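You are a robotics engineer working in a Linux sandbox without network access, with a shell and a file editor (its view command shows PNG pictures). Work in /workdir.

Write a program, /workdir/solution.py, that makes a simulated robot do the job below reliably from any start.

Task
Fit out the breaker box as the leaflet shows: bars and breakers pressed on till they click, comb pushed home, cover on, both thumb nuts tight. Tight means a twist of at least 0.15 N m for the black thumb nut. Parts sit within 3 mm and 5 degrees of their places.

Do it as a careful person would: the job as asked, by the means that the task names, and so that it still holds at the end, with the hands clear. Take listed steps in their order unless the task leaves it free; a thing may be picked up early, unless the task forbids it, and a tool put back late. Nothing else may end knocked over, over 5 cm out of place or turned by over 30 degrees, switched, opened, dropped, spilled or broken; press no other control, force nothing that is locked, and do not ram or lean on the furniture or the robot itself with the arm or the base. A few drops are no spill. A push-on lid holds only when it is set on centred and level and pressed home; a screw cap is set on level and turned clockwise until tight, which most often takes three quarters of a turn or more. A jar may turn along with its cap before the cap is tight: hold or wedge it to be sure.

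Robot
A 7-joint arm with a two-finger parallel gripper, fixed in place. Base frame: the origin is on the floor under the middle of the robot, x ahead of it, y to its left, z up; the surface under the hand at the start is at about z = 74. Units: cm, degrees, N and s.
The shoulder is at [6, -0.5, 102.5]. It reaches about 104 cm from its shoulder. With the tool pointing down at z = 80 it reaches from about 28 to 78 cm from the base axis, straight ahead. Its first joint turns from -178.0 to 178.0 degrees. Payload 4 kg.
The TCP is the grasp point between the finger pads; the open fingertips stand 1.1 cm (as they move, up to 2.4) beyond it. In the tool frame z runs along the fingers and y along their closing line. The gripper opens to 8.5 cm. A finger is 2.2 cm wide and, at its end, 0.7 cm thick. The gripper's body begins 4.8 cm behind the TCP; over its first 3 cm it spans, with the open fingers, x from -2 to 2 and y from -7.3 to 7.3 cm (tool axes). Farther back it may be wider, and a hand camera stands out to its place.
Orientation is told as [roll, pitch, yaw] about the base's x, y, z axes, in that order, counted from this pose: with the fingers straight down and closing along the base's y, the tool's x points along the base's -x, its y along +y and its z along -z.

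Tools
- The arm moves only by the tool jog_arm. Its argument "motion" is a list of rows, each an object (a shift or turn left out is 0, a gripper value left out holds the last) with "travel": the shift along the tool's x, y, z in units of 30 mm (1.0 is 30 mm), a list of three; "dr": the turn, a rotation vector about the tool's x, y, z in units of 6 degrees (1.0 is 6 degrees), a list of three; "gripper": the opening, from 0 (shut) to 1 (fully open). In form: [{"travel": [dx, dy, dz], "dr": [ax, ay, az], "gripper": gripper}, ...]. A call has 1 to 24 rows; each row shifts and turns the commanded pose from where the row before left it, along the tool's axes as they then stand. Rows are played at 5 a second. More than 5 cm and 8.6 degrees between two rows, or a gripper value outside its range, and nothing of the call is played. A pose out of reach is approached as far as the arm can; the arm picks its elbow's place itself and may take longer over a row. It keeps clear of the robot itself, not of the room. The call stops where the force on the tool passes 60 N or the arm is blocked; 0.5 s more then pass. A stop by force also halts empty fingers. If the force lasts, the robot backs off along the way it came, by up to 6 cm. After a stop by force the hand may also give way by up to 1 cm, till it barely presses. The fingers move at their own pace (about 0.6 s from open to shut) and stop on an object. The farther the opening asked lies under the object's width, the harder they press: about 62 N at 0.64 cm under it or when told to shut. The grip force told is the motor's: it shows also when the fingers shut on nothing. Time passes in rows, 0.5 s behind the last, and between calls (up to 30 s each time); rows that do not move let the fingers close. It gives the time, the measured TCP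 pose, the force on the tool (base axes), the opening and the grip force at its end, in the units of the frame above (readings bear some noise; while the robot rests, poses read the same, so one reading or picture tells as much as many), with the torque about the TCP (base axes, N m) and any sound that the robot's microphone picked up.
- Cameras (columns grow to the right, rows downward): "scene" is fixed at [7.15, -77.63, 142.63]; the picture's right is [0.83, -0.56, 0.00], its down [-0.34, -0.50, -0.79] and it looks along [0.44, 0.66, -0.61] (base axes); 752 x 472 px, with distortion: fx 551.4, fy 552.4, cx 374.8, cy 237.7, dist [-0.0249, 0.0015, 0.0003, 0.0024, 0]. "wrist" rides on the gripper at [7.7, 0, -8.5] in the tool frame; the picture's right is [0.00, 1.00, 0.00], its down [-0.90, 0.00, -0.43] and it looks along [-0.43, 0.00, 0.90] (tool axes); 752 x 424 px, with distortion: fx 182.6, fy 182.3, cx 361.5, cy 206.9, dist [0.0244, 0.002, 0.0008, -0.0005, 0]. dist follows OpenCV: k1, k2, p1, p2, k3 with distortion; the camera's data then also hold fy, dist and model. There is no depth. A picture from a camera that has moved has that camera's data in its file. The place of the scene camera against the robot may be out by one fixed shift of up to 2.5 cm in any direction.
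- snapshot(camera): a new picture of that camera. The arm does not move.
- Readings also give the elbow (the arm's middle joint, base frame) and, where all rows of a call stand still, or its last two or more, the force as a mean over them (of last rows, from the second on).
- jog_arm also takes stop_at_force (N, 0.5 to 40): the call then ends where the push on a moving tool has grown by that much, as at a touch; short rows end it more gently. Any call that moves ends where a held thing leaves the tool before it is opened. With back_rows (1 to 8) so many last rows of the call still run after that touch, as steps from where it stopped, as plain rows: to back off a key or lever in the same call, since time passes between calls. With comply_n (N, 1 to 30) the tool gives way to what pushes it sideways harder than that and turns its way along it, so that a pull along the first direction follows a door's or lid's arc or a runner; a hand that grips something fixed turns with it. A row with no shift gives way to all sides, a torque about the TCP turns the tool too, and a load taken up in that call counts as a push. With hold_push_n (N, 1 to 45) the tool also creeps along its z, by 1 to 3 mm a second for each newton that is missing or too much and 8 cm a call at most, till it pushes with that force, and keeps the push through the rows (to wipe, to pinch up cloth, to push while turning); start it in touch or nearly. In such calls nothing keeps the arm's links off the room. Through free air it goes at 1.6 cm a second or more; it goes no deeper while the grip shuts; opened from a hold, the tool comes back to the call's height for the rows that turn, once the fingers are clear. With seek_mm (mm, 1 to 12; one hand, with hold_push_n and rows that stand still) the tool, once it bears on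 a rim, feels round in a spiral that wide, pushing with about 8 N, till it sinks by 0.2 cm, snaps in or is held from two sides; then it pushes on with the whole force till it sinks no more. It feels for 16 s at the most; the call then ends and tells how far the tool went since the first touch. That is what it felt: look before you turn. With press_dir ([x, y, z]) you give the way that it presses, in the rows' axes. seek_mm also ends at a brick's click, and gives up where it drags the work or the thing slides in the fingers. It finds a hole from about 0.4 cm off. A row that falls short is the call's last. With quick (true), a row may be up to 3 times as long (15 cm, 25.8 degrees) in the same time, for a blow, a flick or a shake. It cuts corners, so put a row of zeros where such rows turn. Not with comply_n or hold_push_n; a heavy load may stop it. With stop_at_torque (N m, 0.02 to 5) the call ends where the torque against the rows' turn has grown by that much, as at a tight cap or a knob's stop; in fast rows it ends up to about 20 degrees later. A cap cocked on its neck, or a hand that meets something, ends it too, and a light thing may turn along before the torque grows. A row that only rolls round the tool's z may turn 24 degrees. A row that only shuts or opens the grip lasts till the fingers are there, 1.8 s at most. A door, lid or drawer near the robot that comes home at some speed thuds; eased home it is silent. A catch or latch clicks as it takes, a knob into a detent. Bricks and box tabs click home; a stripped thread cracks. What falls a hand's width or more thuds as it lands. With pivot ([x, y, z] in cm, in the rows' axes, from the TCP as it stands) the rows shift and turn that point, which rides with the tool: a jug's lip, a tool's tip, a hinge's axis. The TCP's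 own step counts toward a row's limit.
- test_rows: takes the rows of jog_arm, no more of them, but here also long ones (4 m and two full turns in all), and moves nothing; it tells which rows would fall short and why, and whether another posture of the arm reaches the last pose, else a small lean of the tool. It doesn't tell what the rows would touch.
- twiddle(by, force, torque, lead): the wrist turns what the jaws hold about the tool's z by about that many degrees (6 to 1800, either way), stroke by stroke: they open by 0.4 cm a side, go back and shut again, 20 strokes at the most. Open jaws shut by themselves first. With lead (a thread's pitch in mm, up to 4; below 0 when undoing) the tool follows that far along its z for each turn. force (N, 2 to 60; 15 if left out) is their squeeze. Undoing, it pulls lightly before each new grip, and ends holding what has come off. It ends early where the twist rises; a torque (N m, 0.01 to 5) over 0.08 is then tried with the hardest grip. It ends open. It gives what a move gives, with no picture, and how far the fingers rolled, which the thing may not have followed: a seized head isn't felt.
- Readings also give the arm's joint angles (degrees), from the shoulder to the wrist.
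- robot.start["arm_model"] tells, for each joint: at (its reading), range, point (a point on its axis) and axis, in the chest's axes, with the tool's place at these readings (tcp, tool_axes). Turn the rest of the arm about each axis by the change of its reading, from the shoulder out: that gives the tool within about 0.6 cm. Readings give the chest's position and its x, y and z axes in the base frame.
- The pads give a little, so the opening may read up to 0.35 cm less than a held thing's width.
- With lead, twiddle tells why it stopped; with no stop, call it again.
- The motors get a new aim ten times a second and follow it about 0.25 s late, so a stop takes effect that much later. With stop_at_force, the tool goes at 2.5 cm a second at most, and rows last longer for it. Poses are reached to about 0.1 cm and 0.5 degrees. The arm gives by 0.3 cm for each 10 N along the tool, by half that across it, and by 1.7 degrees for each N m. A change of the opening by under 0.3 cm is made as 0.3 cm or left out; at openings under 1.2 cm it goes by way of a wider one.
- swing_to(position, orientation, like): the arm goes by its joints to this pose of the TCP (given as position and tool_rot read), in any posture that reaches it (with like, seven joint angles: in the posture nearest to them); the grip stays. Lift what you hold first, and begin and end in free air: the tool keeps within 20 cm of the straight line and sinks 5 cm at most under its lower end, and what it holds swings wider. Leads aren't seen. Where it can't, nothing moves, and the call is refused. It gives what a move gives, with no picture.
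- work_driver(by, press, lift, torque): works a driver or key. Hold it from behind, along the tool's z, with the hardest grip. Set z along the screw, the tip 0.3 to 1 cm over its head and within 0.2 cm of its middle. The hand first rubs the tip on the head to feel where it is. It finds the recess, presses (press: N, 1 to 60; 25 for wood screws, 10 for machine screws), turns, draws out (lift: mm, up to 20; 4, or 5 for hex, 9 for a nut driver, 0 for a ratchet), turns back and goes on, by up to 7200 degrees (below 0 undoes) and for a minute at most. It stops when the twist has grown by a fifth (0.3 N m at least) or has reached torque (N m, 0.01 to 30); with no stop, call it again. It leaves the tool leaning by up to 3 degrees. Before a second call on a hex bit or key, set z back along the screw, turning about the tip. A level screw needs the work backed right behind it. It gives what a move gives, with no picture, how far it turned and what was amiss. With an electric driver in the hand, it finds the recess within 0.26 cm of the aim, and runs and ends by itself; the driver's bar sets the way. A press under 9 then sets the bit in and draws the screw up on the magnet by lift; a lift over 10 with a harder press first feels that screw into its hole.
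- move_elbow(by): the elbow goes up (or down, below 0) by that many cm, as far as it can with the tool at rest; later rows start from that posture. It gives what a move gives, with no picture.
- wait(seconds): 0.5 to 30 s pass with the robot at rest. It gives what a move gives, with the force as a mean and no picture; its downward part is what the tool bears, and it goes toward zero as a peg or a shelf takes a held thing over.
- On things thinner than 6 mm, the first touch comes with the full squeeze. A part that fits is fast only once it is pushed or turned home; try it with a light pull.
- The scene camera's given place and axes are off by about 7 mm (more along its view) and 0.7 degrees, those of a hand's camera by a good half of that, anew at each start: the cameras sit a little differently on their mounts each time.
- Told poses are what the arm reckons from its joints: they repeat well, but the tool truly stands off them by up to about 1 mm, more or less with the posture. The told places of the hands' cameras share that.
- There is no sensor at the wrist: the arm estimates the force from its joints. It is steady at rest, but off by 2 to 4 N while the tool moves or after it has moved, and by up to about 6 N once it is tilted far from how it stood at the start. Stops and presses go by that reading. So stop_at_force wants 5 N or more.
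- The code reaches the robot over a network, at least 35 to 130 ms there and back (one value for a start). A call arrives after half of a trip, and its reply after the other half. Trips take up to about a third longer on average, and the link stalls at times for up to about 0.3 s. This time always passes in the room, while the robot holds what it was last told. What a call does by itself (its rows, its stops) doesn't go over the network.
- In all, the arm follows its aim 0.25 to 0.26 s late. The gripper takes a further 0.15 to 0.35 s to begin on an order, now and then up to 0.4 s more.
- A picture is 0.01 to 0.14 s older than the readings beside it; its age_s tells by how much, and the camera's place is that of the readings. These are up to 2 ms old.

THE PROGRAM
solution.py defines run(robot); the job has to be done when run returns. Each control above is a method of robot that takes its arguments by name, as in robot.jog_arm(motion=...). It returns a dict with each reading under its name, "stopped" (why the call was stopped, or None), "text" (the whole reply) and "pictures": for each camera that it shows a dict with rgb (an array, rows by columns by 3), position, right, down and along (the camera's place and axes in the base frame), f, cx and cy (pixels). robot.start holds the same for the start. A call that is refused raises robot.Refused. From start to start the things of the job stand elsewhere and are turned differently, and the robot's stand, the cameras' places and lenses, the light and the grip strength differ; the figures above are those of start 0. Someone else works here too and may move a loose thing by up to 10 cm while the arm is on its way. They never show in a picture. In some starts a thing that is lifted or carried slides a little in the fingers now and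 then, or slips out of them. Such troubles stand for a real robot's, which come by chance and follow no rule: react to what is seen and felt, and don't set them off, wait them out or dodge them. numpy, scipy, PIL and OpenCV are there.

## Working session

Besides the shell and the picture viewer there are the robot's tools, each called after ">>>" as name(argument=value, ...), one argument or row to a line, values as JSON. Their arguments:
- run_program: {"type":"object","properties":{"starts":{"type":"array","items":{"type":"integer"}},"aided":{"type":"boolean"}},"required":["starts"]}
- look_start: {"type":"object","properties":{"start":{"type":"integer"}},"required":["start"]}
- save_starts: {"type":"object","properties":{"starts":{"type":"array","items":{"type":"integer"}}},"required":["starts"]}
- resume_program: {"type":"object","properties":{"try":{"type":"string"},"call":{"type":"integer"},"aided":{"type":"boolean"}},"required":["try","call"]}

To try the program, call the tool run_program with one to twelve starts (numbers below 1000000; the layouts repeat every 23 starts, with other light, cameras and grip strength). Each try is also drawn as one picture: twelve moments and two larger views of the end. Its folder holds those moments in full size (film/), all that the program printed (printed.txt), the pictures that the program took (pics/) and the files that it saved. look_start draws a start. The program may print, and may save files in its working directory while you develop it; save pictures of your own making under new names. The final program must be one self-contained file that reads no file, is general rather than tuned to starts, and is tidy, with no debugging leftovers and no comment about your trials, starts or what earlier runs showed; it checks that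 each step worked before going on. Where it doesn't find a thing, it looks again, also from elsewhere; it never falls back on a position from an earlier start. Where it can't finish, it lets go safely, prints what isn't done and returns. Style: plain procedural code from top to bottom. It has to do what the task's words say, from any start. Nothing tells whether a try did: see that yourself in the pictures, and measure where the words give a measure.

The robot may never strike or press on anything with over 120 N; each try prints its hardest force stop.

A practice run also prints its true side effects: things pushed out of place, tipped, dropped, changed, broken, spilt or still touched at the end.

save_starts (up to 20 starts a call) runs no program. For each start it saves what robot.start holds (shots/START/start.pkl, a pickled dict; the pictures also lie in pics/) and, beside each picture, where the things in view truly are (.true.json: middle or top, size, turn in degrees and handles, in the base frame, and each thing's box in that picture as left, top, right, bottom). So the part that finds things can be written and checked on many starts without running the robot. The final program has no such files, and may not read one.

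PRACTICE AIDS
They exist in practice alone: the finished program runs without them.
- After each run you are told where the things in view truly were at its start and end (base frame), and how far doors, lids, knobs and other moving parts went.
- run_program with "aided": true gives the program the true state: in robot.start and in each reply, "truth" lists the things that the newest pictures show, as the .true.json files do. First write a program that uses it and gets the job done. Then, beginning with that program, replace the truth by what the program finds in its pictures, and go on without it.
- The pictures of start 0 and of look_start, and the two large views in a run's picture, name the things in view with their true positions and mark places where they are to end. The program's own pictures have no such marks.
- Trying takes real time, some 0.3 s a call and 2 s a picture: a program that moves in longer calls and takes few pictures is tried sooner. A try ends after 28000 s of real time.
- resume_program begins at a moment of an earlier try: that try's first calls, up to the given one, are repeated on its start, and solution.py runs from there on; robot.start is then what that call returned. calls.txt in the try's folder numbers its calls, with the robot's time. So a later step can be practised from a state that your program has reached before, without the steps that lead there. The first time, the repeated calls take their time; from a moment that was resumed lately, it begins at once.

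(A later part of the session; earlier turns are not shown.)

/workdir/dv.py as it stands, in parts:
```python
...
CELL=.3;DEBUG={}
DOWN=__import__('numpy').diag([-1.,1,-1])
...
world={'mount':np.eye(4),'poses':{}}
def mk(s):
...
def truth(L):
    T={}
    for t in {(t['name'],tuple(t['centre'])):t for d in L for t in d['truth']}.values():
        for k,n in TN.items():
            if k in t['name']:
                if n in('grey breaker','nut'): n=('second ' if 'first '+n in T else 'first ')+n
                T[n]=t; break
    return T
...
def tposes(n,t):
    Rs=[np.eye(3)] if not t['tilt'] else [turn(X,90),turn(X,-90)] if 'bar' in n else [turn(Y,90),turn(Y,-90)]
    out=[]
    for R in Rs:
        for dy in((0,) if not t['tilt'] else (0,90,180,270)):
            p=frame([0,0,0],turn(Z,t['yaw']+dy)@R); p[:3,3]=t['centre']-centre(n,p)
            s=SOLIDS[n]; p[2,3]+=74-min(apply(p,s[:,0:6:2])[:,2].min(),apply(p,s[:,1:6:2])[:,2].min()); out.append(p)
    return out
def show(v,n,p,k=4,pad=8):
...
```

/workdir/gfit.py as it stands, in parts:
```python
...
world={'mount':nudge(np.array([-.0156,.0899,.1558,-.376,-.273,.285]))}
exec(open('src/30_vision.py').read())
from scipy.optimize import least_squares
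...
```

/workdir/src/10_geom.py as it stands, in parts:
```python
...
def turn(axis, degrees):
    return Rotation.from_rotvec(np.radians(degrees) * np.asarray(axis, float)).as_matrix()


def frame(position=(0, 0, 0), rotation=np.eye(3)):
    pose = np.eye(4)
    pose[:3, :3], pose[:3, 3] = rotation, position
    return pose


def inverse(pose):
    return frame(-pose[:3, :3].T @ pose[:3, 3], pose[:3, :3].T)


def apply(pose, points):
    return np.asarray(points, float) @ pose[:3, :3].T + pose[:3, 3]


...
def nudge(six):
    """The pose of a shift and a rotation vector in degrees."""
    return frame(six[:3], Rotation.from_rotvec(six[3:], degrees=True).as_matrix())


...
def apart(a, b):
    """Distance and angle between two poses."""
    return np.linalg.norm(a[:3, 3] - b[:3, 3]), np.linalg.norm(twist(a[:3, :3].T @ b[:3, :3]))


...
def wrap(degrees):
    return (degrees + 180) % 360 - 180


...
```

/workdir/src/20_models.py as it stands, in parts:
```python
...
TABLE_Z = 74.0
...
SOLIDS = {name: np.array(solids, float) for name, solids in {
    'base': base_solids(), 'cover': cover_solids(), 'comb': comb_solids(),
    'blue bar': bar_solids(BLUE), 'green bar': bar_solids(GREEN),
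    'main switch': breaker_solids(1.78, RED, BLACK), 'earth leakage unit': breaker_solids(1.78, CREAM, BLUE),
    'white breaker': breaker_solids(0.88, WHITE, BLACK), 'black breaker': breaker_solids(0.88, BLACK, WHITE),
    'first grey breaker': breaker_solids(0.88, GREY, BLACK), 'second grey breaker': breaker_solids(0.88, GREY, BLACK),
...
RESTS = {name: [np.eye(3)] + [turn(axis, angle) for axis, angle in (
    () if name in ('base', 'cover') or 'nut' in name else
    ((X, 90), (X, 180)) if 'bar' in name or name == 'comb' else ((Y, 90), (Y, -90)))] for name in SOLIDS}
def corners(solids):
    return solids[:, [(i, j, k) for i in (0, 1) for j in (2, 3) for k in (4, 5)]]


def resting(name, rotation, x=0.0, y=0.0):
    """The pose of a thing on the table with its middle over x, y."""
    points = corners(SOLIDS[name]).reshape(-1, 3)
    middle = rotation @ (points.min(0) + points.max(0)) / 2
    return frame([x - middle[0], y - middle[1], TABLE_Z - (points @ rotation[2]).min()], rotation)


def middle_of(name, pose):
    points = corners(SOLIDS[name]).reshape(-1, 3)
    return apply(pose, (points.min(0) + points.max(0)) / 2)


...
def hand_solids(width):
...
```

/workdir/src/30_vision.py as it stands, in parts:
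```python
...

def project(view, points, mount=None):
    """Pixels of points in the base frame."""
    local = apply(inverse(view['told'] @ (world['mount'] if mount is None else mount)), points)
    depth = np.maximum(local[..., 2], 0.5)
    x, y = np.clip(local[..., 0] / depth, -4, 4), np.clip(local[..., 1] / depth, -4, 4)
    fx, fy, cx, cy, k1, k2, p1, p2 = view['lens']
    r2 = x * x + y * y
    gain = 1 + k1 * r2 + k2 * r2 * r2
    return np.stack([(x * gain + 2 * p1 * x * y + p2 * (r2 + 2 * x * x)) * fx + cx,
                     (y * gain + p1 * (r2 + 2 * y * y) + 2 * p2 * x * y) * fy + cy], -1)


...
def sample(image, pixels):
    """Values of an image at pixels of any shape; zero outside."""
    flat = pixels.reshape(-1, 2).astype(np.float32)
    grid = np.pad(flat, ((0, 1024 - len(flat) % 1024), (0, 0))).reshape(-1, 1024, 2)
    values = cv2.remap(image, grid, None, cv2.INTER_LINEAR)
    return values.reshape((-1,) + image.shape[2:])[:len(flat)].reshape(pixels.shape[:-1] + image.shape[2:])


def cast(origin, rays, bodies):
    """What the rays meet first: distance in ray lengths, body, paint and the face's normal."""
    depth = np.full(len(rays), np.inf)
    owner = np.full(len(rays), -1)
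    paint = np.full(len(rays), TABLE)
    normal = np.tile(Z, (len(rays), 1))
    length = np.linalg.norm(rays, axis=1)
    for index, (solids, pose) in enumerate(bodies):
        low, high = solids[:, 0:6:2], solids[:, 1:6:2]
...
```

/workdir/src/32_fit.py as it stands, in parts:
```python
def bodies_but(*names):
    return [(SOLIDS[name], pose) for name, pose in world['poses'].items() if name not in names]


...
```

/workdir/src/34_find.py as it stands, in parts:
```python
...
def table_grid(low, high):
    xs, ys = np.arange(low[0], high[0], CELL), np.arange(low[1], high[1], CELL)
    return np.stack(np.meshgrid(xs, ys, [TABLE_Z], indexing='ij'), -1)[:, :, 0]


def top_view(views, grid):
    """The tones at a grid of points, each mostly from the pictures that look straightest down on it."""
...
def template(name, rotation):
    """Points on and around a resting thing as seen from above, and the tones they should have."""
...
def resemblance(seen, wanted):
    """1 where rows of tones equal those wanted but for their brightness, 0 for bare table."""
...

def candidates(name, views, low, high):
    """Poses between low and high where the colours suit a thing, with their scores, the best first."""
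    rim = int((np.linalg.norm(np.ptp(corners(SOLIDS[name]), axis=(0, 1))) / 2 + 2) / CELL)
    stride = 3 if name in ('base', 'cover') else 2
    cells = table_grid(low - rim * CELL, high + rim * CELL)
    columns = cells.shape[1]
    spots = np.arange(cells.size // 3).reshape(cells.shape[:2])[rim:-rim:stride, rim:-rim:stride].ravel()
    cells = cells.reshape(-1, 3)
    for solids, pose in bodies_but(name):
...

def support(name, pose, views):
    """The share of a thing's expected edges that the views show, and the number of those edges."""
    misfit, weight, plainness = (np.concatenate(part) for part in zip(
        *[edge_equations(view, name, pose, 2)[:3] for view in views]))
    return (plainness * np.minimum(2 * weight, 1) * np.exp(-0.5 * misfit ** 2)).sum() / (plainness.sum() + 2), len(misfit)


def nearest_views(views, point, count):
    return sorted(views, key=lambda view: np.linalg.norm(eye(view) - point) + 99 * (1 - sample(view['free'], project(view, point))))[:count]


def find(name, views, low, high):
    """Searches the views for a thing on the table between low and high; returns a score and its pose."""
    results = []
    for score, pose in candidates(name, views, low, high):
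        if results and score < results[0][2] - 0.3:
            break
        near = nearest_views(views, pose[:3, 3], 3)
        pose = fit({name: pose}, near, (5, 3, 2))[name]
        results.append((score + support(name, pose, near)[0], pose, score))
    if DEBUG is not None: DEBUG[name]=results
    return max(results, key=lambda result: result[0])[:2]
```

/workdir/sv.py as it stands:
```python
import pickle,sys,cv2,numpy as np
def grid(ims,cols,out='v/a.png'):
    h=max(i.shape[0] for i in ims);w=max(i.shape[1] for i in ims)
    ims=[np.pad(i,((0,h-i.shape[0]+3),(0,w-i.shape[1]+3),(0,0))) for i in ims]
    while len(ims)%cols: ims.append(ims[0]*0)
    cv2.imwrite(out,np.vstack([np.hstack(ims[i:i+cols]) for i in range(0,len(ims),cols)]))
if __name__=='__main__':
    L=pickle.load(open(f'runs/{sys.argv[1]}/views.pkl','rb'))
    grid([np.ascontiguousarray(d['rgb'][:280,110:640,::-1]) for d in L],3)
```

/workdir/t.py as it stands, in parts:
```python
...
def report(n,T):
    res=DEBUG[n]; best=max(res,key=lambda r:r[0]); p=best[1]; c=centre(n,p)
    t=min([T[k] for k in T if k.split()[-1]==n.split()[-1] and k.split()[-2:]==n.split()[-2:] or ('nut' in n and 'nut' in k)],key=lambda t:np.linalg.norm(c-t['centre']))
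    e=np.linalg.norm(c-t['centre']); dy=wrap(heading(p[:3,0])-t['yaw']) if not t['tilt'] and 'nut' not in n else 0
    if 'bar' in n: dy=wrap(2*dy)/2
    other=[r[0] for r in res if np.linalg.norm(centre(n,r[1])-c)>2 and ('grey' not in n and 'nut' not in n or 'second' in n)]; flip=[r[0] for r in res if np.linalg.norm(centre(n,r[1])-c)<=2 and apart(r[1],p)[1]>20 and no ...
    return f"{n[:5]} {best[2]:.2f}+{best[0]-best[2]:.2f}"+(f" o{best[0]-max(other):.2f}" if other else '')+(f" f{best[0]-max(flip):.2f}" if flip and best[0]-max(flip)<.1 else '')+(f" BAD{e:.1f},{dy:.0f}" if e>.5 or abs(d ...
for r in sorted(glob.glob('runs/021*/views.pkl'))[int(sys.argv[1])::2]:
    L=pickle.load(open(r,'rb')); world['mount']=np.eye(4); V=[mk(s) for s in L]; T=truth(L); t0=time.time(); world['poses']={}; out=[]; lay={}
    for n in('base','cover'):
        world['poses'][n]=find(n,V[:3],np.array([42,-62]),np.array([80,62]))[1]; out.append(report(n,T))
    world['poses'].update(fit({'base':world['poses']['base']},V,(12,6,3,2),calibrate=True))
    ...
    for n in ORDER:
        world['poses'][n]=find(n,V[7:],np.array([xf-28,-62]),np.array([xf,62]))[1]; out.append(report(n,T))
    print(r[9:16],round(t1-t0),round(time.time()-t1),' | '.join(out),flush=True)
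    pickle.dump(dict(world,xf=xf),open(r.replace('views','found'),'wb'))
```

```bash
cd /workdir; python - <<'E'
s=open('src/34_find.py').read()
i=s.index('def candidates'); j=s.index('def support')
s=s[:i]+'''def candidates(name, rest, views, low, high):
    """Poses between low and high where the colours suit a thing that rests this way, with scores, the best first."""
    radius = np.linalg.norm(np.ptp(corners(SOLIDS[name]), axis=(0, 1))) / 2
    rim, stride = int((radius + 2) / CELL), 3 if radius > 9 else 2
    cells = table_grid(low - rim * CELL, high + rim * CELL)
    columns = cells.shape[1]
    spots = np.arange(cells.size // 3).reshape(cells.shape[:2])[rim:-rim:stride, rim:-rim:stride].ravel()
    cells = cells.reshape(-1, 3)
    for solids, pose in bodies_but(name):
        local, box = apply(inverse(pose), cells[spots] + 0.5 * Z), corners(solids).reshape(-1, 3)
        spots = spots[((local < box.min(0) - 0.3) | (local > box.max(0) + 0.3)).any(1)]
    points, wanted = template(name, rest)
    levels, layer = np.unique(points[:, 2], return_inverse=True)
    maps = np.concatenate([top_view(views, cells + (z - TABLE_Z) * Z) for z in levels])
    around = (np.arange(-1, 2)[:, None] * columns + np.arange(-1, 2)).ravel()
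    found = []
    for yaw in range(0, 1 if 'nut' in name else 360, 5 if radius > 9 else 10):
        steps = np.round(points @ turn(Z, yaw).T / CELL).astype(int)
        offsets = layer * len(cells) + steps[:, 0] * columns + steps[:, 1]
        rough = resemblance(maps.take(spots[:, None] + offsets[:40], 0), wanted[:40])
        best = np.unique(spots[np.argsort(rough)[-40:], None] + around)
        scores = resemblance(maps.take(best[:, None] + offsets, 0), wanted)
        found += [(score, yaw, cells[cell, :2]) for score, cell in zip(scores, best)]
    distinct = []
    for score, yaw, spot in sorted(found, key=lambda entry: -entry[0])[:3000]:
        if len(distinct) < 5 and all(np.hypot(*(spot - other[2])) > 0.3 * radius + 0.5
                                     or abs(wrap(2 * (yaw - other[1]))) > 50 for other in distinct):
            distinct.append((score, yaw, spot))
    return [(score, resting(name, turn(Z, yaw) @ rest, *spot)) for score, yaw, spot in distinct]


'''+s[j:]
i=s.index('def find(')
s=s[:i]+'''def turned_round(name, pose):
    middle = middle_of(name, np.eye(4))
    return pose @ frame(middle) @ frame(rotation=turn(Z, 180)) @ frame(-middle)


def find(name, views, low, high):
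    """Searches the views for a thing on the table between low and high; returns its support and its pose."""
    results = []
    for rest in RESTS[name]:
        for score, pose in candidates(name, rest, views, low, high):
            if score > 0.3 and not any(result[0] > 0.55 + 0.5 * score for result in results):
                near = nearest_views(views, pose[:3, 3], 3)
                pose = fit({name: pose}, near, (5, 3, 2))[name]
                results.append((0.5 * score + support(name, pose, near)[0], pose, 0.5 * score))
        if any(result[0] > 0.95 for result in results):
            break
    best = max(results, key=lambda result: result[0])
    near = nearest_views(views, best[1][:3, 3], 3)
    pose = fit({name: turned_round(name, best[1])}, near, (3, 2))[name]
    results.append((best[2] + support(name, pose, near)[0], pose, best[2]))
    if DEBUG is not None: DEBUG[name]=results
    return max(results, key=lambda result: result[0])[:2]


def find_strip(views):
    """The x of the table's front edge and of the foot of the leaflet stands."""
    grid = table_grid((20, -55), (100, 55))
    seen = cv2.blur(top_view(views, grid), (3, 1))
    bare = (np.abs(seen[..., 0] + 0.15) < 0.5) & (np.abs(seen[..., 1] - seen[..., 2]) < 0.08)
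    begins = [(bare[k + 2] & ~bare[k - 12:k].any(0)).sum() for k in range(12, len(bare) - 20)]
    ends = [(bare[k - 3] & ~bare[k:k + 20].any(0)).sum() for k in range(12, len(bare) - 20)]
    return [grid[12 + np.argmax(np.convolve(count, np.ones(3), 'same')), 0, 0] for count in (begins, ends)]
'''
open('src/34_find.py','w').write(s)
s=open('t.py').read()
s=s.replace("    for n in('base','cover'):","    xe,xw=find_strip(V[:3])\n    for n in('base','cover'):").replace("np.array([42,-62]),np.array([80,62])","np.array([xe+4,-62]),np.array([xw-5,62])").replace("np.array([xf-28,-62]),np.array([xf,62])","np.array([xe,-62]),np.array([xw,62])").replace("print(r[9:16],","print(r[9:16],round(xe,1),round(xw-xf,1),").replace("xf=xf","xf=xw,xe=xe").replace("e>.5 or","e>(1.4 if n in('base','cover') else .4) or").replace("{best[2]:.2f}+","{2*best[2]:.2f}+")
open('t.py','w').write(s)
E
cat > both.sh <<'E'
export OMP_NUM_THREADS=1 OPENBLAS_NUM_THREADS=1; python $1 0 > o0.txt 2>&1 & python $1 1 > o1.txt 2>&1; wait; cat o0.txt o1.txt | sed 's/ 0\./ ./g; s/+0\./+./g; s/o0\./o./g; s/f0\./f./g'
E
bash both.sh t.py
```

```text
Traceback (most recent call last):
  File "/workdir/t.py", line 14, in <module>
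    world['poses'][n]=find(n,V[:3],np.array([xe+4,-62]),np.array([xw-5,62]))[1]; out.append(report(n,T))
                      ~~~~^^^^^^^^^^^^^^^^^^^^^^^^^^^^^^^^^^^^^^^^^^^^^^^^^^
  File "src/34_find.py", line 98, in find
    for score, pose in candidates(name, rest, views, low, high):
                       ~~~~~~~~~~^^^^^^^^^^^^^^^^^^^^^^^^^^^^^^
  File "src/34_find.py", line 66, in candidates
    rough = resemblance(maps.take(spots[:, None] + offsets[:40], 0), wanted[:40])
  File "src/34_find.py", line 42, in resemblance
    both = seen.reshape(seen.shape[:-2] + (-1,)) @ wanted.ravel() - count * light[0] * light[1]
           ~~~~~~~~~~~~^^^^^^^^^^^^^^^^^^^^^^^^^
ValueError: cannot reshape array of size 0 into shape (0,newaxis)
Traceback (most recent call last):
  File "/workdir/t.py", line 14, in <module>
    world['poses'][n]=find(n,V[:3],np.array([xe+4,-62]),np.array([xw-5,62]))[1]; out.append(report(n,T))
                      ~~~~^^^^^^^^^^^^^^^^^^^^^^^^^^^^^^^^^^^^^^^^^^^^^^^^^^
  File "src/34_find.py", line 98, in find
    for score, pose in candidates(name, rest, views, low, high):
                       ~~~~~~~~~~^^^^^^^^^^^^^^^^^^^^^^^^^^^^^^
  File "src/34_find.py", line 66, in candidates
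    rough = resemblance(maps.take(spots[:, None] + offsets[:40], 0), wanted[:40])
  File "src/34_find.py", line 42, in resemblance
    both = seen.reshape(seen.shape[:-2] + (-1,)) @ wanted.ravel() - count * light[0] * light[1]
           ~~~~~~~~~~~~^^^^^^^^^^^^^^^^^^^^^^^^^
ValueError: cannot reshape array of size 0 into shape (0,newaxis)
```

```bash
cd /workdir; cat > t2.py <<'E'
exec(open('dv.py').read())
ims=[]
for r in sorted(glob.glob('runs/021*/views.pkl')):
    L=pickle.load(open(r,'rb')); V=[mk(s) for s in L[:3]]
    g=table_grid((20,-55),(100,55)); seen=cv2.blur(top_view(V,g),(3,1)); print(r[9:16],np.round(find_strip(V),1),end='; ')
    ims.append(np.clip(np.stack([128+seen[...,0]*100,128+(seen[...,1]-seen[...,2])*500],0).reshape(-1,g.shape[1])[::-1,::-1,None].repeat(3,2),0,255).astype(np.uint8))
grid(ims[:8],4)
E
python t2.py
```

```text
start24 [83.9 37.1]; start25 [83.6 63.5]; start26 [49.4 37.4]; start27 [84.2 37.4]; start28 [48.5 37.4]; start29 [84.2 37.4]; start30 [48.5 37.4]; start34 [53.  37.4]; start37 [53.3 37.4]; start40 [43.7 37.4]; start43 [58.4 37.1]; start44 [53.9 37.4]; 
```

View /workdir/v/a.png

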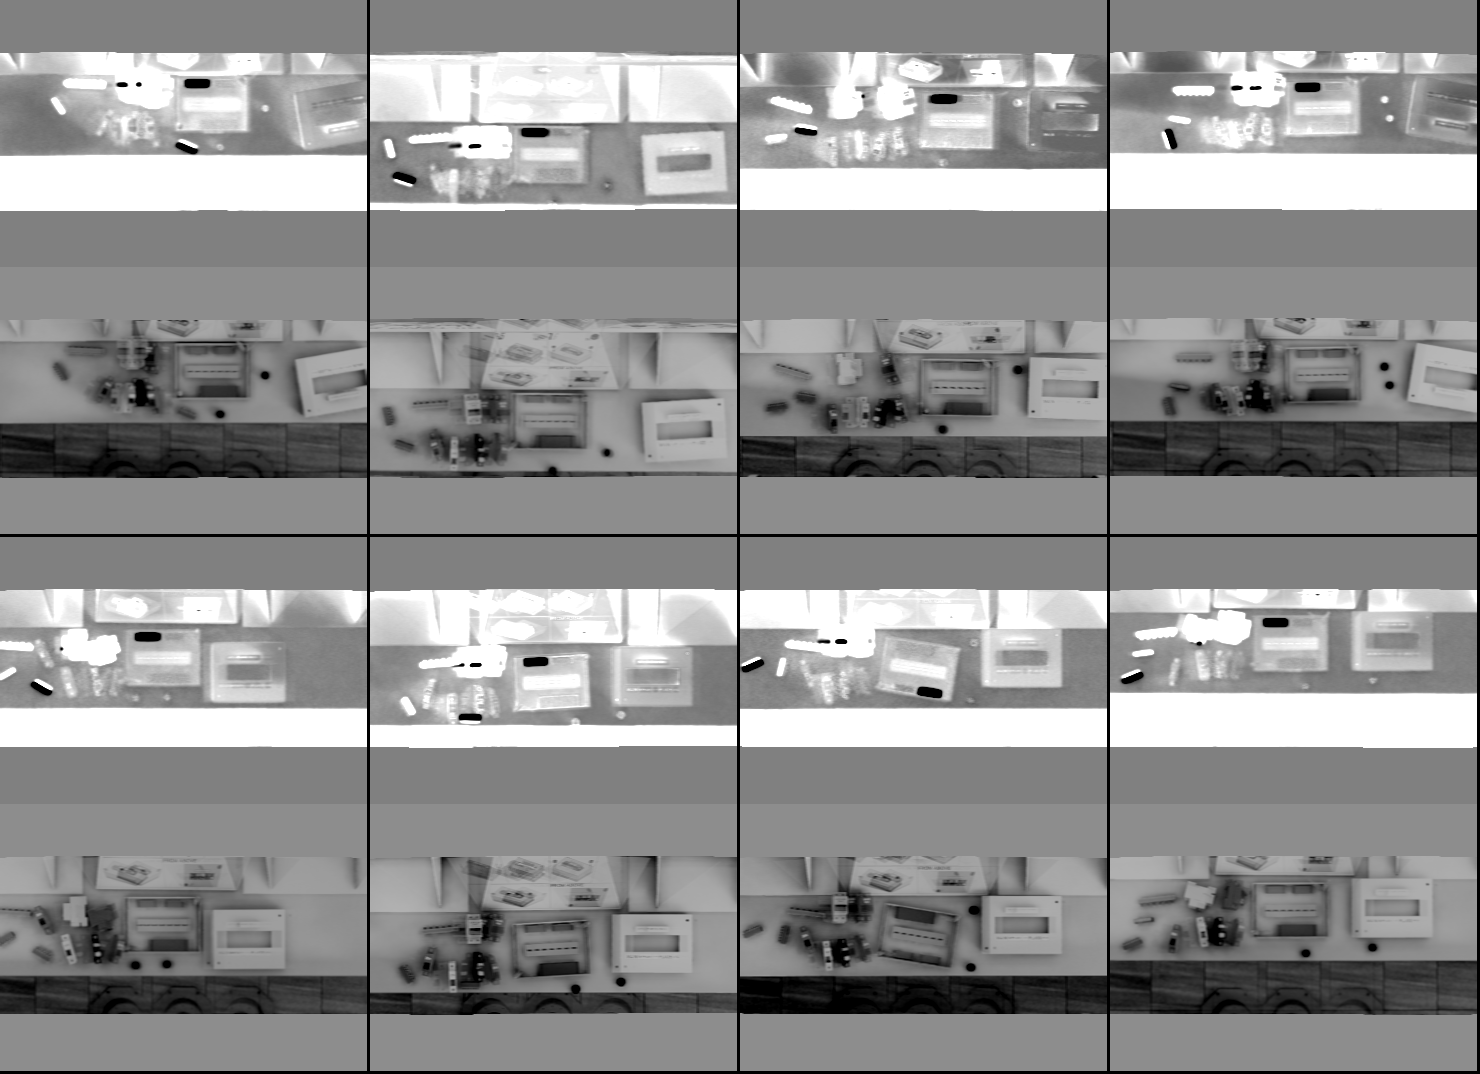

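```bash
cd /workdir; python - <<'E'
s=open('src/34_find.py').read()
i=s.index('def find_strip')
s=s[:i]+'''def find_strip(views):
    """The x of the table's front edge and of the foot of the leaflet stands."""
    grid = table_grid((28, -55), (95, 55))
    seen = top_view(views, grid)
    shown = sum(sample(view['free'], project(view, grid)) for view in views) > 0
    step = (seen[3:] - seen[:-3]) * (shown[3:] & shown[:-3])[..., None]
    warmer = step[..., 1] - step[..., 2]
    xs = grid[:-3, 0, 0] + 1.5 * CELL
    front = xs[np.clip(step[..., 0] - warmer, -0.6, 0.6).mean(1).argmax()]
    foot = np.clip(step[..., 0] + warmer, -0.2, 0.2).mean(1) * (xs > front + 18)
    return front, xs[np.argmax(foot > 0.75 * foot.max())]
'''
open('src/34_find.py','w').write(s)
s=open('src/30_vision.py').read()
i=s.index('def cast')
s=s[:i]+'''def make_view(picture):
    """A picture of the hand camera with the fingers masked out and its colours relative to the table's."""
    axes = Rotation.from_matrix(np.column_stack([picture['right'], picture['down'], picture['along']])).as_matrix()
    view = {'told': frame(picture['position'], axes), 'time': len(world['views']),
            'lens': (picture['f'], picture['fy'], picture['cx'], picture['cy'], *picture['dist'][:4])}
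    rgb = picture['rgb'].astype(np.float32)
    hidden = np.ones(rgb.shape[:2], np.uint8)
    hidden[1:int(picture['cy'] + 0.56 * picture['fy']), 1:-1] = 0
    for box in corners(hand_solids(world['width'])[:10]):
        cv2.fillConvexPoly(hidden, cv2.convexHull(np.round(project(view, apply(world['tcp'], box))).astype(np.int32)), 1)
    view['free'] = 1 - cv2.dilate(hidden, np.ones((7, 7))).astype(np.float32)
    pixels = project(view, table_grid((world['front'], -60), (world['foot'], 60))[::3, ::3])
    colours = sample(rgb, pixels[sample(view['free'], pixels) > 0.99])
    colours = colours[(colours.mean(1) > 45) & (colours.max(1) < 240)]
    if len(colours) > 40:
        blueness = colours[:, 2] / (colours[:, 0] + 5)
        world['table colour'] = np.median(colours[blueness >= np.percentile(blueness, 75)], 0)
    view['image'] = rgb / world['table colour']
    return view


'''+s[i:]
s=s.replace(", 'time': len(world['views']),",",").replace("def project(view, points, mount=None):","def project(view, points):").replace("(world['mount'] if mount is None else mount)","world['mount']")
open('src/30_vision.py','w').write(s)
s=open('dv.py').read()
i=s.index('def mk'); j=s.index('TN=')
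s=s[:i]+'''world.update(front=36,foot=84)
def mk(s):
    world['tcp']=s['tcp']; world['width']=s['width']; v=make_view(s); v['rgb']=s['rgb']; return v
'''+s[j:]
open('dv.py','w').write(s)
s=open('t.py').read()
s=s.replace("V=[mk(s) for s in L];","world.update(front=36,foot=84); V=[mk(s) for s in L[:3]];").replace("xe,xw=find_strip(V[:3])","xe,xw=find_strip(V[:3]); world.update(front=xe,foot=xw); V=[mk(s) for s in L]")
open('t.py','w').write(s)
E
cat > t2.py <<'E'
exec(open('dv.py').read())
ims=[]
S=pickle.load(open('runs/008_start0/shots.pkl','rb'))[:3]+pickle.load(open('runs/007_start0/shots.pkl','rb'))[:3]+pickle.load(open('runs/005_start0/shots.pkl','rb'))[8:9]+pickle.load(open('runs/015_start0/shots.pkl','rb'))[:2]
world['mount']=nudge(np.array([-.087,.127,.144,-.30,.03,.15]))
for s in S:
    s['tcp']=frame(s['r_position'],Rotation.from_euler('xyz',s['r_tool_rot'],degrees=True).as_matrix()@DOWN); s['width']=s['r_grip_width']; v=mk(s)
    im=cv2.LUT(s['rgb'][...,::-1].copy(),(255*(np.arange(256)/255)**0.6).astype(np.uint8)); im[cv2.Canny((v['free']*255).astype(np.uint8),50,100)>0]=(255,0,255); ims.append(im[60:380,130:600])
grid(ims,3)
E
python t2.py; bash both.sh t.py
```

```text
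start24 53.1 -0.4 3 12 base .87+.66 | cover .59+.27 o.11 f.07 BAD1.0,174 | comb .92+.45 o.22 f.09 | main  .80+.22 o.01 f.00 BAD1.8,-151 | earth .69+.64 | blue  .83+.78 o.67 f.00 | green .94+.68 f.00 | black .51+.61 o.38 f.01 BAD0.1,-179 | white .73+.57 o.41 f.09 | first .78+.55 f.03 BAD0.1,180 | secon .59+.31 o.04 f.02 BAD3.3,43 | first .93+.64 f.01 | secon .92+.59 f.06
start26 48.9 1.0 4 8 base .91+.63 | cover .55+.47 o.25 f.00 BAD1.6,-180 | comb .89+.74 | main  .80+.25 o.08 f.01 BAD2.0,-62 | earth .78+.85 o.52 | blue  .80+.70 o.50 f.01 | green .92+.69 f.00 | black .53+.72 f.02 | white .83+.75 | first .73+.62 f.02 | secon .73+.15 o.03 f.00 BAD35.4,2 | first .86+.73 f.00 | secon .79+.24 o.06 f.01 BAD0.9,0
start28 48.0 -0.1 3 9 base .88+.81 | cover .67+.83 f.01 BAD0.2,-180 | comb .89+.55 | main  .92+.71 o.71 f.07 | earth .66+.82 o.63 f.08 | blue  .87+.78 f.00 | green .95+.71 o.62 f.01 | black .53+.75 f.01 BAD0.1,180 | white .73+.50 o.16 BAD10.6,6 | first .71+.64 f.05 | secon .57+.31 o.09 f.05 BAD4.7,-85 | first .94+.65 f.00 | secon .94+.66 f.01
start30 48.0 .1 3 9 base .86+.64 f.08 | cover .61+.63 o.57 f.02 BAD0.5,180 | comb .84+.64 | main  .83+.23 o.01 f.01 BAD1.9,180 | earth .67+.74 | blue  .85+.73 o.66 f.00 | green .92+.81 f.00 | black .55+.76 f.00 | white .76+.76 | first .74+.21 f.01 BAD1.6,165 | secon .71+.79 o.59 f.04 | first .92+.66 f.01 | secon .82+.64 f.02
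start37 52.8 -0.6 3 6 base .81+.57 f.09 | cover .60+.47 o.34 f.02 BAD1.4,180 | comb .91+.73 | main  .79+.76 f.07 | earth .61+.86 o.46 | blue  .84+.87 o.73 f.00 | green .93+.75 f.00 | black .52+.75 f.03 | white .73+.80 | first .72+.73 f.07 | secon .60+.52 o.12 f.02 BAD0.4,-6 | first .95+.76 f.01 | secon .94+.73 f.01
start43 57.9 -0.3 3 10 base .87+.69 | cover .57+.84 f.05 | comb .89+.64 | main  .79+.64 f.08 | earth .69+.64 | blue  .85+.80 o.80 f.00 | green .92+.69 f.00 | black .44+.61 o.23 f.02 BAD0.1,180 | white .75+.21 o.06 f.00 BAD41.6,120 | first .65+.24 f.01 BAD2.6,-179 | secon .66+.54 o.32 f.01 | first .91+.62 f.04 | secon .48+.30 o.03 f.02 BAD39.5,0
start25 38.7 .2 3 5 base .87+.63 | cover .63+.17 o.01 f.00 BAD12.4,-7 | comb .85+.64 o.38 BAD0.1,-179 | main  .79+.63 f.08 | earth .69+.68 | blue  .85+.76 o.45 f.00 | green .93+.79 f.01 | black .57+.71 f.01 | white .72+.66 f.07 | first .70+.61 f.02 | secon .69+.25 o.05 f.01 BAD1.5,-179 | first .84+.63 f.03 | secon .76+.73 f.02
start27 53.4 .0 4 12 base .87+.78 | cover .59+.75 o.54 f.05 | comb .88+.61 | main  .78+.63 f.08 | earth .67+.74 f.10 | blue  .79+.74 f.00 | green .54+.82 | black .43+.65 f.01 BAD0.1,-180 | white .79+.15 o.02 f.00 BAD46.1,110 | first .51+.27 f.00 BAD2.9,81 | secon .75+.08 o.02 f.00 BAD34.6,87 | first .88+.70 f.04 | secon .49+.34 o.01 f.00 BAD48.4,0
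start29 43.5 -0.2 2 4 base .87+.68 f.05 | cover .67+.79 f.02 BAD0.6,180 | comb .85+.71 | main  .79+.69 f.08 | earth .69+.83 | blue  .73+.71 o.48 f.00 | green .93+.78 f.00 | black .50+.72 f.01 | white .77+.73 f.06 | first .80+.73 f.01 BAD0.1,179 | secon .63+.75 o.66 f.01 | first .94+.74 f.04 | secon .79+.72 f.03
start34 52.5 -0.9 2 7 base .88+.74 | cover .63+.72 f.00 | comb .86+.53 | main  .92+.66 o.62 f.07 | earth .77+.71 o.65 | blue  .84+.81 o.49 f.00 | green .61+.91 | black .54+.66 f.00 BAD0.1,-180 | white .81+.64 | first .72+.75 f.02 | secon .68+.66 o.50 f.03 | first .92+.56 f.00 | secon .92+.54 f.01
start40 43.2 .6 3 12 base .89+.57 f.04 | cover .56+.21 o.02 f.01 BAD4.2,-0 | comb .88+.52 | main  .95+.73 o.70 f.06 | earth .81+.67 o.63 | blue  .82+.76 o.75 f.00 | green .54+.65 o.44 | black .51+.56 o.27 f.04 BAD0.1,180 | white .71+.46 o.19 f.07 | first .78+.65 f.02 | secon .67+.36 o.20 f.01 BAD0.4,172 | first .92+.62 f.02 | secon .52+.25 o.05 f.04 BAD42.7,0
start44 53.4 .5 2 7 base .91+.70 | cover .65+.55 o.38 f.01 | comb .89+.75 | main  .78+.69 f.07 | earth .67+.79 | blue  .74+.85 o.68 f.00 | green .94+.77 o.64 f.00 | black .50+.81 f.01 | white .78+.76 f.09 | first .68+.65 f.04 | secon .80+.37 o.10 f.01 BAD1.3,0 | first .94+.71 f.01 | secon .93+.70 f.00
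```

View /workdir/v/a.png

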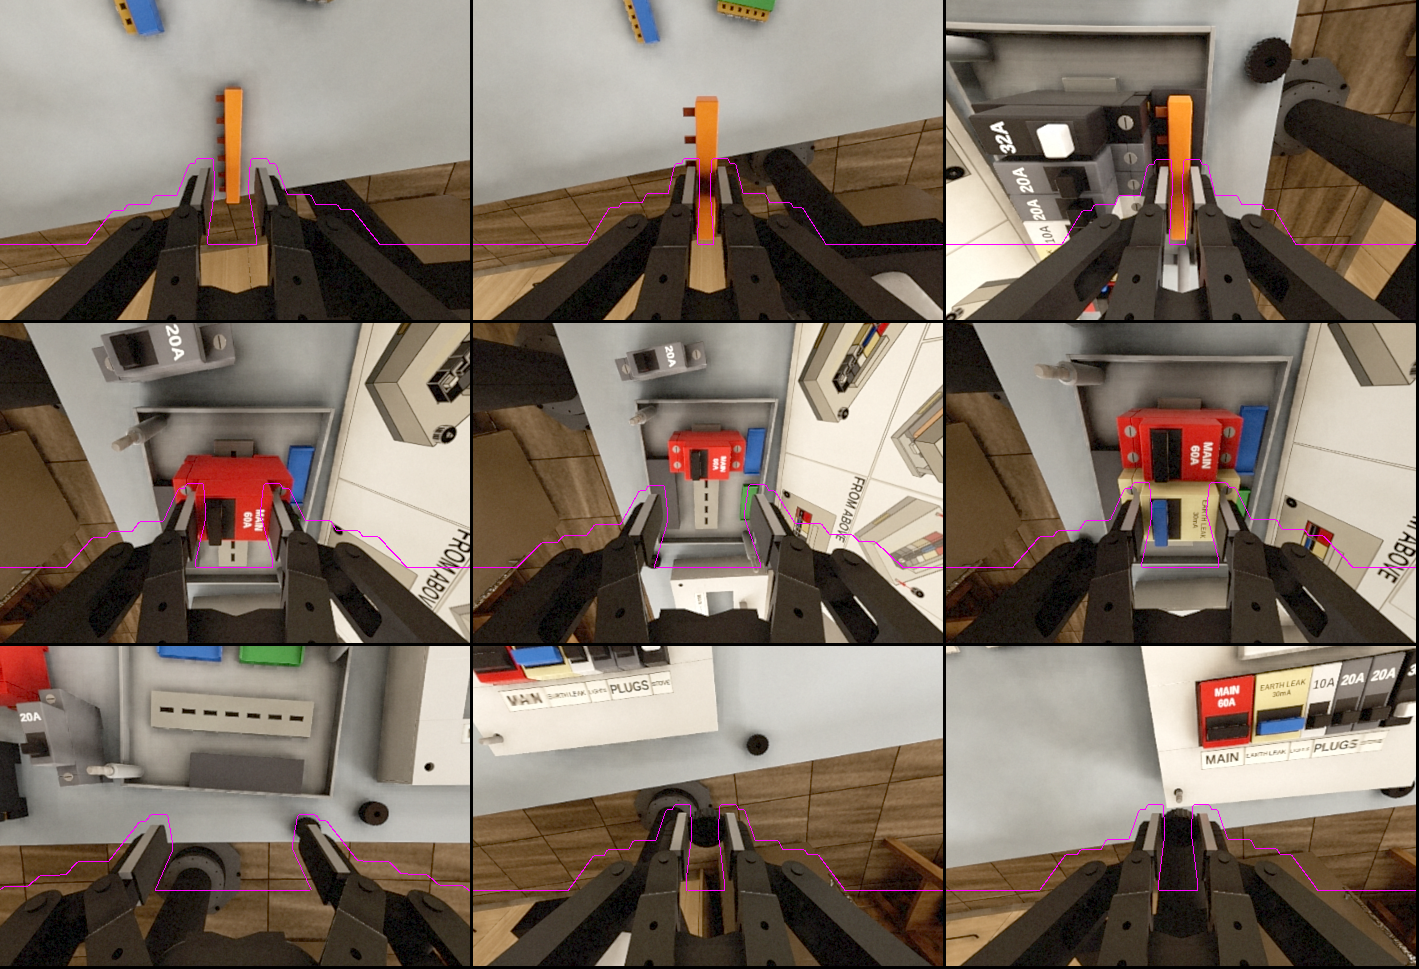

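```bash
cd /workdir; cat > t2.py <<'E'
exec(open('dv.py').read())
ims=[]
for r,n,vs in(('24','main switch',slice(7,None)),('24','second grey breaker',slice(7,None)),('27','white breaker',slice(7,None)),('25','cover',slice(0,3)),('43','first grey breaker',slice(7,None)),('40','cover',slice(0,3))):
    L=pickle.load(open(f'runs/021_start{r}/views.pkl','rb')); world.update(pickle.load(open(f'runs/021_start{r}/found.pkl','rb'))); V=[mk(s) for s in L]; T=truth(L)
    world['poses']={k:tposes(k,t)[0] for k,t in T.items() if not t['tilt']}; p=world['poses'].pop(n); V=V[vs]
    near=nearest_views(V,p[:3,3],3); p=fit({n:p},near,(5,3,2))[n]; pts,want=template(n,np.eye(3)); P=(pts-[0,0,74])@p[:3,:3].T+p[:3,3]; seen=top_view(V,P)
    print(r,n,'true',resemblance(seen,want).round(2),np.round(support(n,p,near),2),[(round(float(s),2),*np.round(apart(q,p),1).tolist(),round(support(n,fit({n:q},near,(5,3,2))[n],near)[0],2)) for s,q in candidates(n,np.eye(3),V,np.array([world['front'],-62]),np.array([world['foot'],62]))])
    for key in np.unique(np.c_[pts[:,2],want[:,0]].round(2),axis=0):
        m=(np.c_[pts[:,2],want[:,0]].round(2)==key).all(1); print('    ',key,m.sum(),seen[m].mean(0).round(2),seen[m,0].std().round(2),end='')
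    print(); ims.append(show(near[0],n,p,3))
grid(ims,6)
E
python t2.py | sed 's/np.float64//g'
```

```text
24 main switch true 0.78 [  0.57 364.  ] [(0.77, 1.4, 176.1, (0.23)), (0.72, 1.7, 153.9, (0.15)), (0.66, 2.0, 146.1, (0.12)), (0.66, 0.6, 26.1, (0.14)), (0.63, 3.6, 76.1, (0.12))]
     [78.5  -0.72] 42 [-0.69  1.78 -0.19] 0.35     [ 7.85e+01 -7.00e-02] 25 [-0.43  1.14 -0.17] 0.14     [80.4  -1.41] 37 [-1.33  0.86 -0.13] 0.14     [80.4  -0.72] 45 [-0.7   1.8  -0.22] 0.42     [81.1  -1.41] 15 [-1.49  0.22 -0.15] 0.01     [81.1  -0.11] 76 [-0.48  0.7  -0.14] 0.43
24 second grey breaker true 0.81 [  0.58 248.  ] [(0.8, 36.2, 61.6, (0.13)), (0.78, 0.2, 8.4, (0.52)), (0.78, 1.5, 131.6, (0.12)), (0.77, 50.0, 111.6, (0.09)), (0.76, 50.3, 61.6, (0.09))]
     [78.5  -0.67] 32 [-0.62  0.1  -0.07] 0.19     [ 7.85e+01 -7.00e-02] 27 [-0.57  0.15 -0.13] 0.13     [80.4  -1.41] 25 [-1.38  0.15 -0.1 ] 0.23     [80.4  -0.67] 40 [-0.53  0.1  -0.07] 0.11     [8.04e+01 6.00e-02] 20 [ 0.08  0.05 -0.02] 0.09     [81.1  -1.41] 8 [-1.64  0.18 -0.07] 0.02     [81.1  -0.11] 88 [-0.38  0.05 -0.06] 0.24
27 white breaker true 0.65 [  0.66 208.  ] [(0.78, 45.4, 127.5, (0.09)), (0.77, 45.3, 57.5, (0.11)), (0.74, 45.2, 97.5, (0.06)), (0.71, 45.7, 157.5, (0.12)), (0.7, 46.3, 152.5, (0.06))]
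     [ 7.85e+01 -7.00e-02] 33 [-0.25  0.15 -0.19] 0.24     [78.5   0.35] 30 [ 0.01  0.12 -0.14] 0.13     [80.4  -1.41] 32 [-0.96  0.15 -0.16] 0.4     [80.4   0.35] 39 [ 0.06  0.12 -0.13] 0.23     [81.1  -1.41] 10 [-1.64  0.19 -0.11] 0.13     [81.1  -0.11] 96 [-0.67  0.12 -0.18] 0.33
25 cover true 0.64 [  0.77 574.  ] [(0.63, 18.7, 133.5, (0.16)), (0.62, 14.4, 153.5, (0.16)), (0.62, 19.1, 111.5, (0.13)), (0.61, 9.0, 158.5, (0.21)), (0.59, 17.9, 166.5, (0.14))]
     [78.   -1.41] 13 [-0.13  0.1  -0.11] 0.23     [78. -0.] 10 [ 0.38  0.11 -0.12] 0.07     [78.    0.35] 143 [ 0.48  0.1  -0.09] 0.07     [79.5  -0.11] 69 [ 0.13  0.01 -0.03] 0.25     [79.5   0.35] 5 [ 0.52  0.12 -0.08] 0.01
43 first grey breaker true 0.65 [  0.54 209.  ] [(0.72, 32.0, 134.3, (0.07)), (0.72, 30.9, 74.3, (0.09)), (0.67, 29.4, 75.7, (0.06)), (0.67, 30.2, 115.7, (0.08)), (0.66, 0.2, 5.7, (0.54))]
     [78.5  -0.67] 32 [-0.68  0.07 -0.04] 0.21     [ 7.85e+01 -7.00e-02] 27 [-0.46  0.13 -0.1 ] 0.17     [80.4  -1.41] 25 [-1.32  0.08 -0.06] 0.22     [80.4  -0.67] 40 [-0.55  0.08 -0.04] 0.28     [8.04e+01 6.00e-02] 20 [ 0.17  0.09 -0.04] 0.1     [81.1  -1.41] 8 [-1.63  0.09 -0.07] 0.01     [81.1  -0.11] 88 [-0.55  0.05 -0.04] 0.44
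40 cover true 0.53 [  0.83 635.  ] [(0.64, 1.8, 159.7, (0.16)), (0.58, 6.9, 109.7, (0.14)), (0.58, 91.4, 109.7, (0.09)), (0.56, 17.8, 170.3, (0.1)), (0.54, 25.5, 134.7, (0.07))]
     [78.   -1.41] 13 [ 0.03  0.06 -0.08] 0.19     [78. -0.] 10 [ 0.31  0.07 -0.12] 0.07     [78.    0.35] 143 [ 0.41  0.07 -0.09] 0.06     [79.5  -0.11] 69 [ 0.08  0.02 -0.04] 0.14     [79.5   0.35] 5 [ 0.45  0.08 -0.09] 0.01
```

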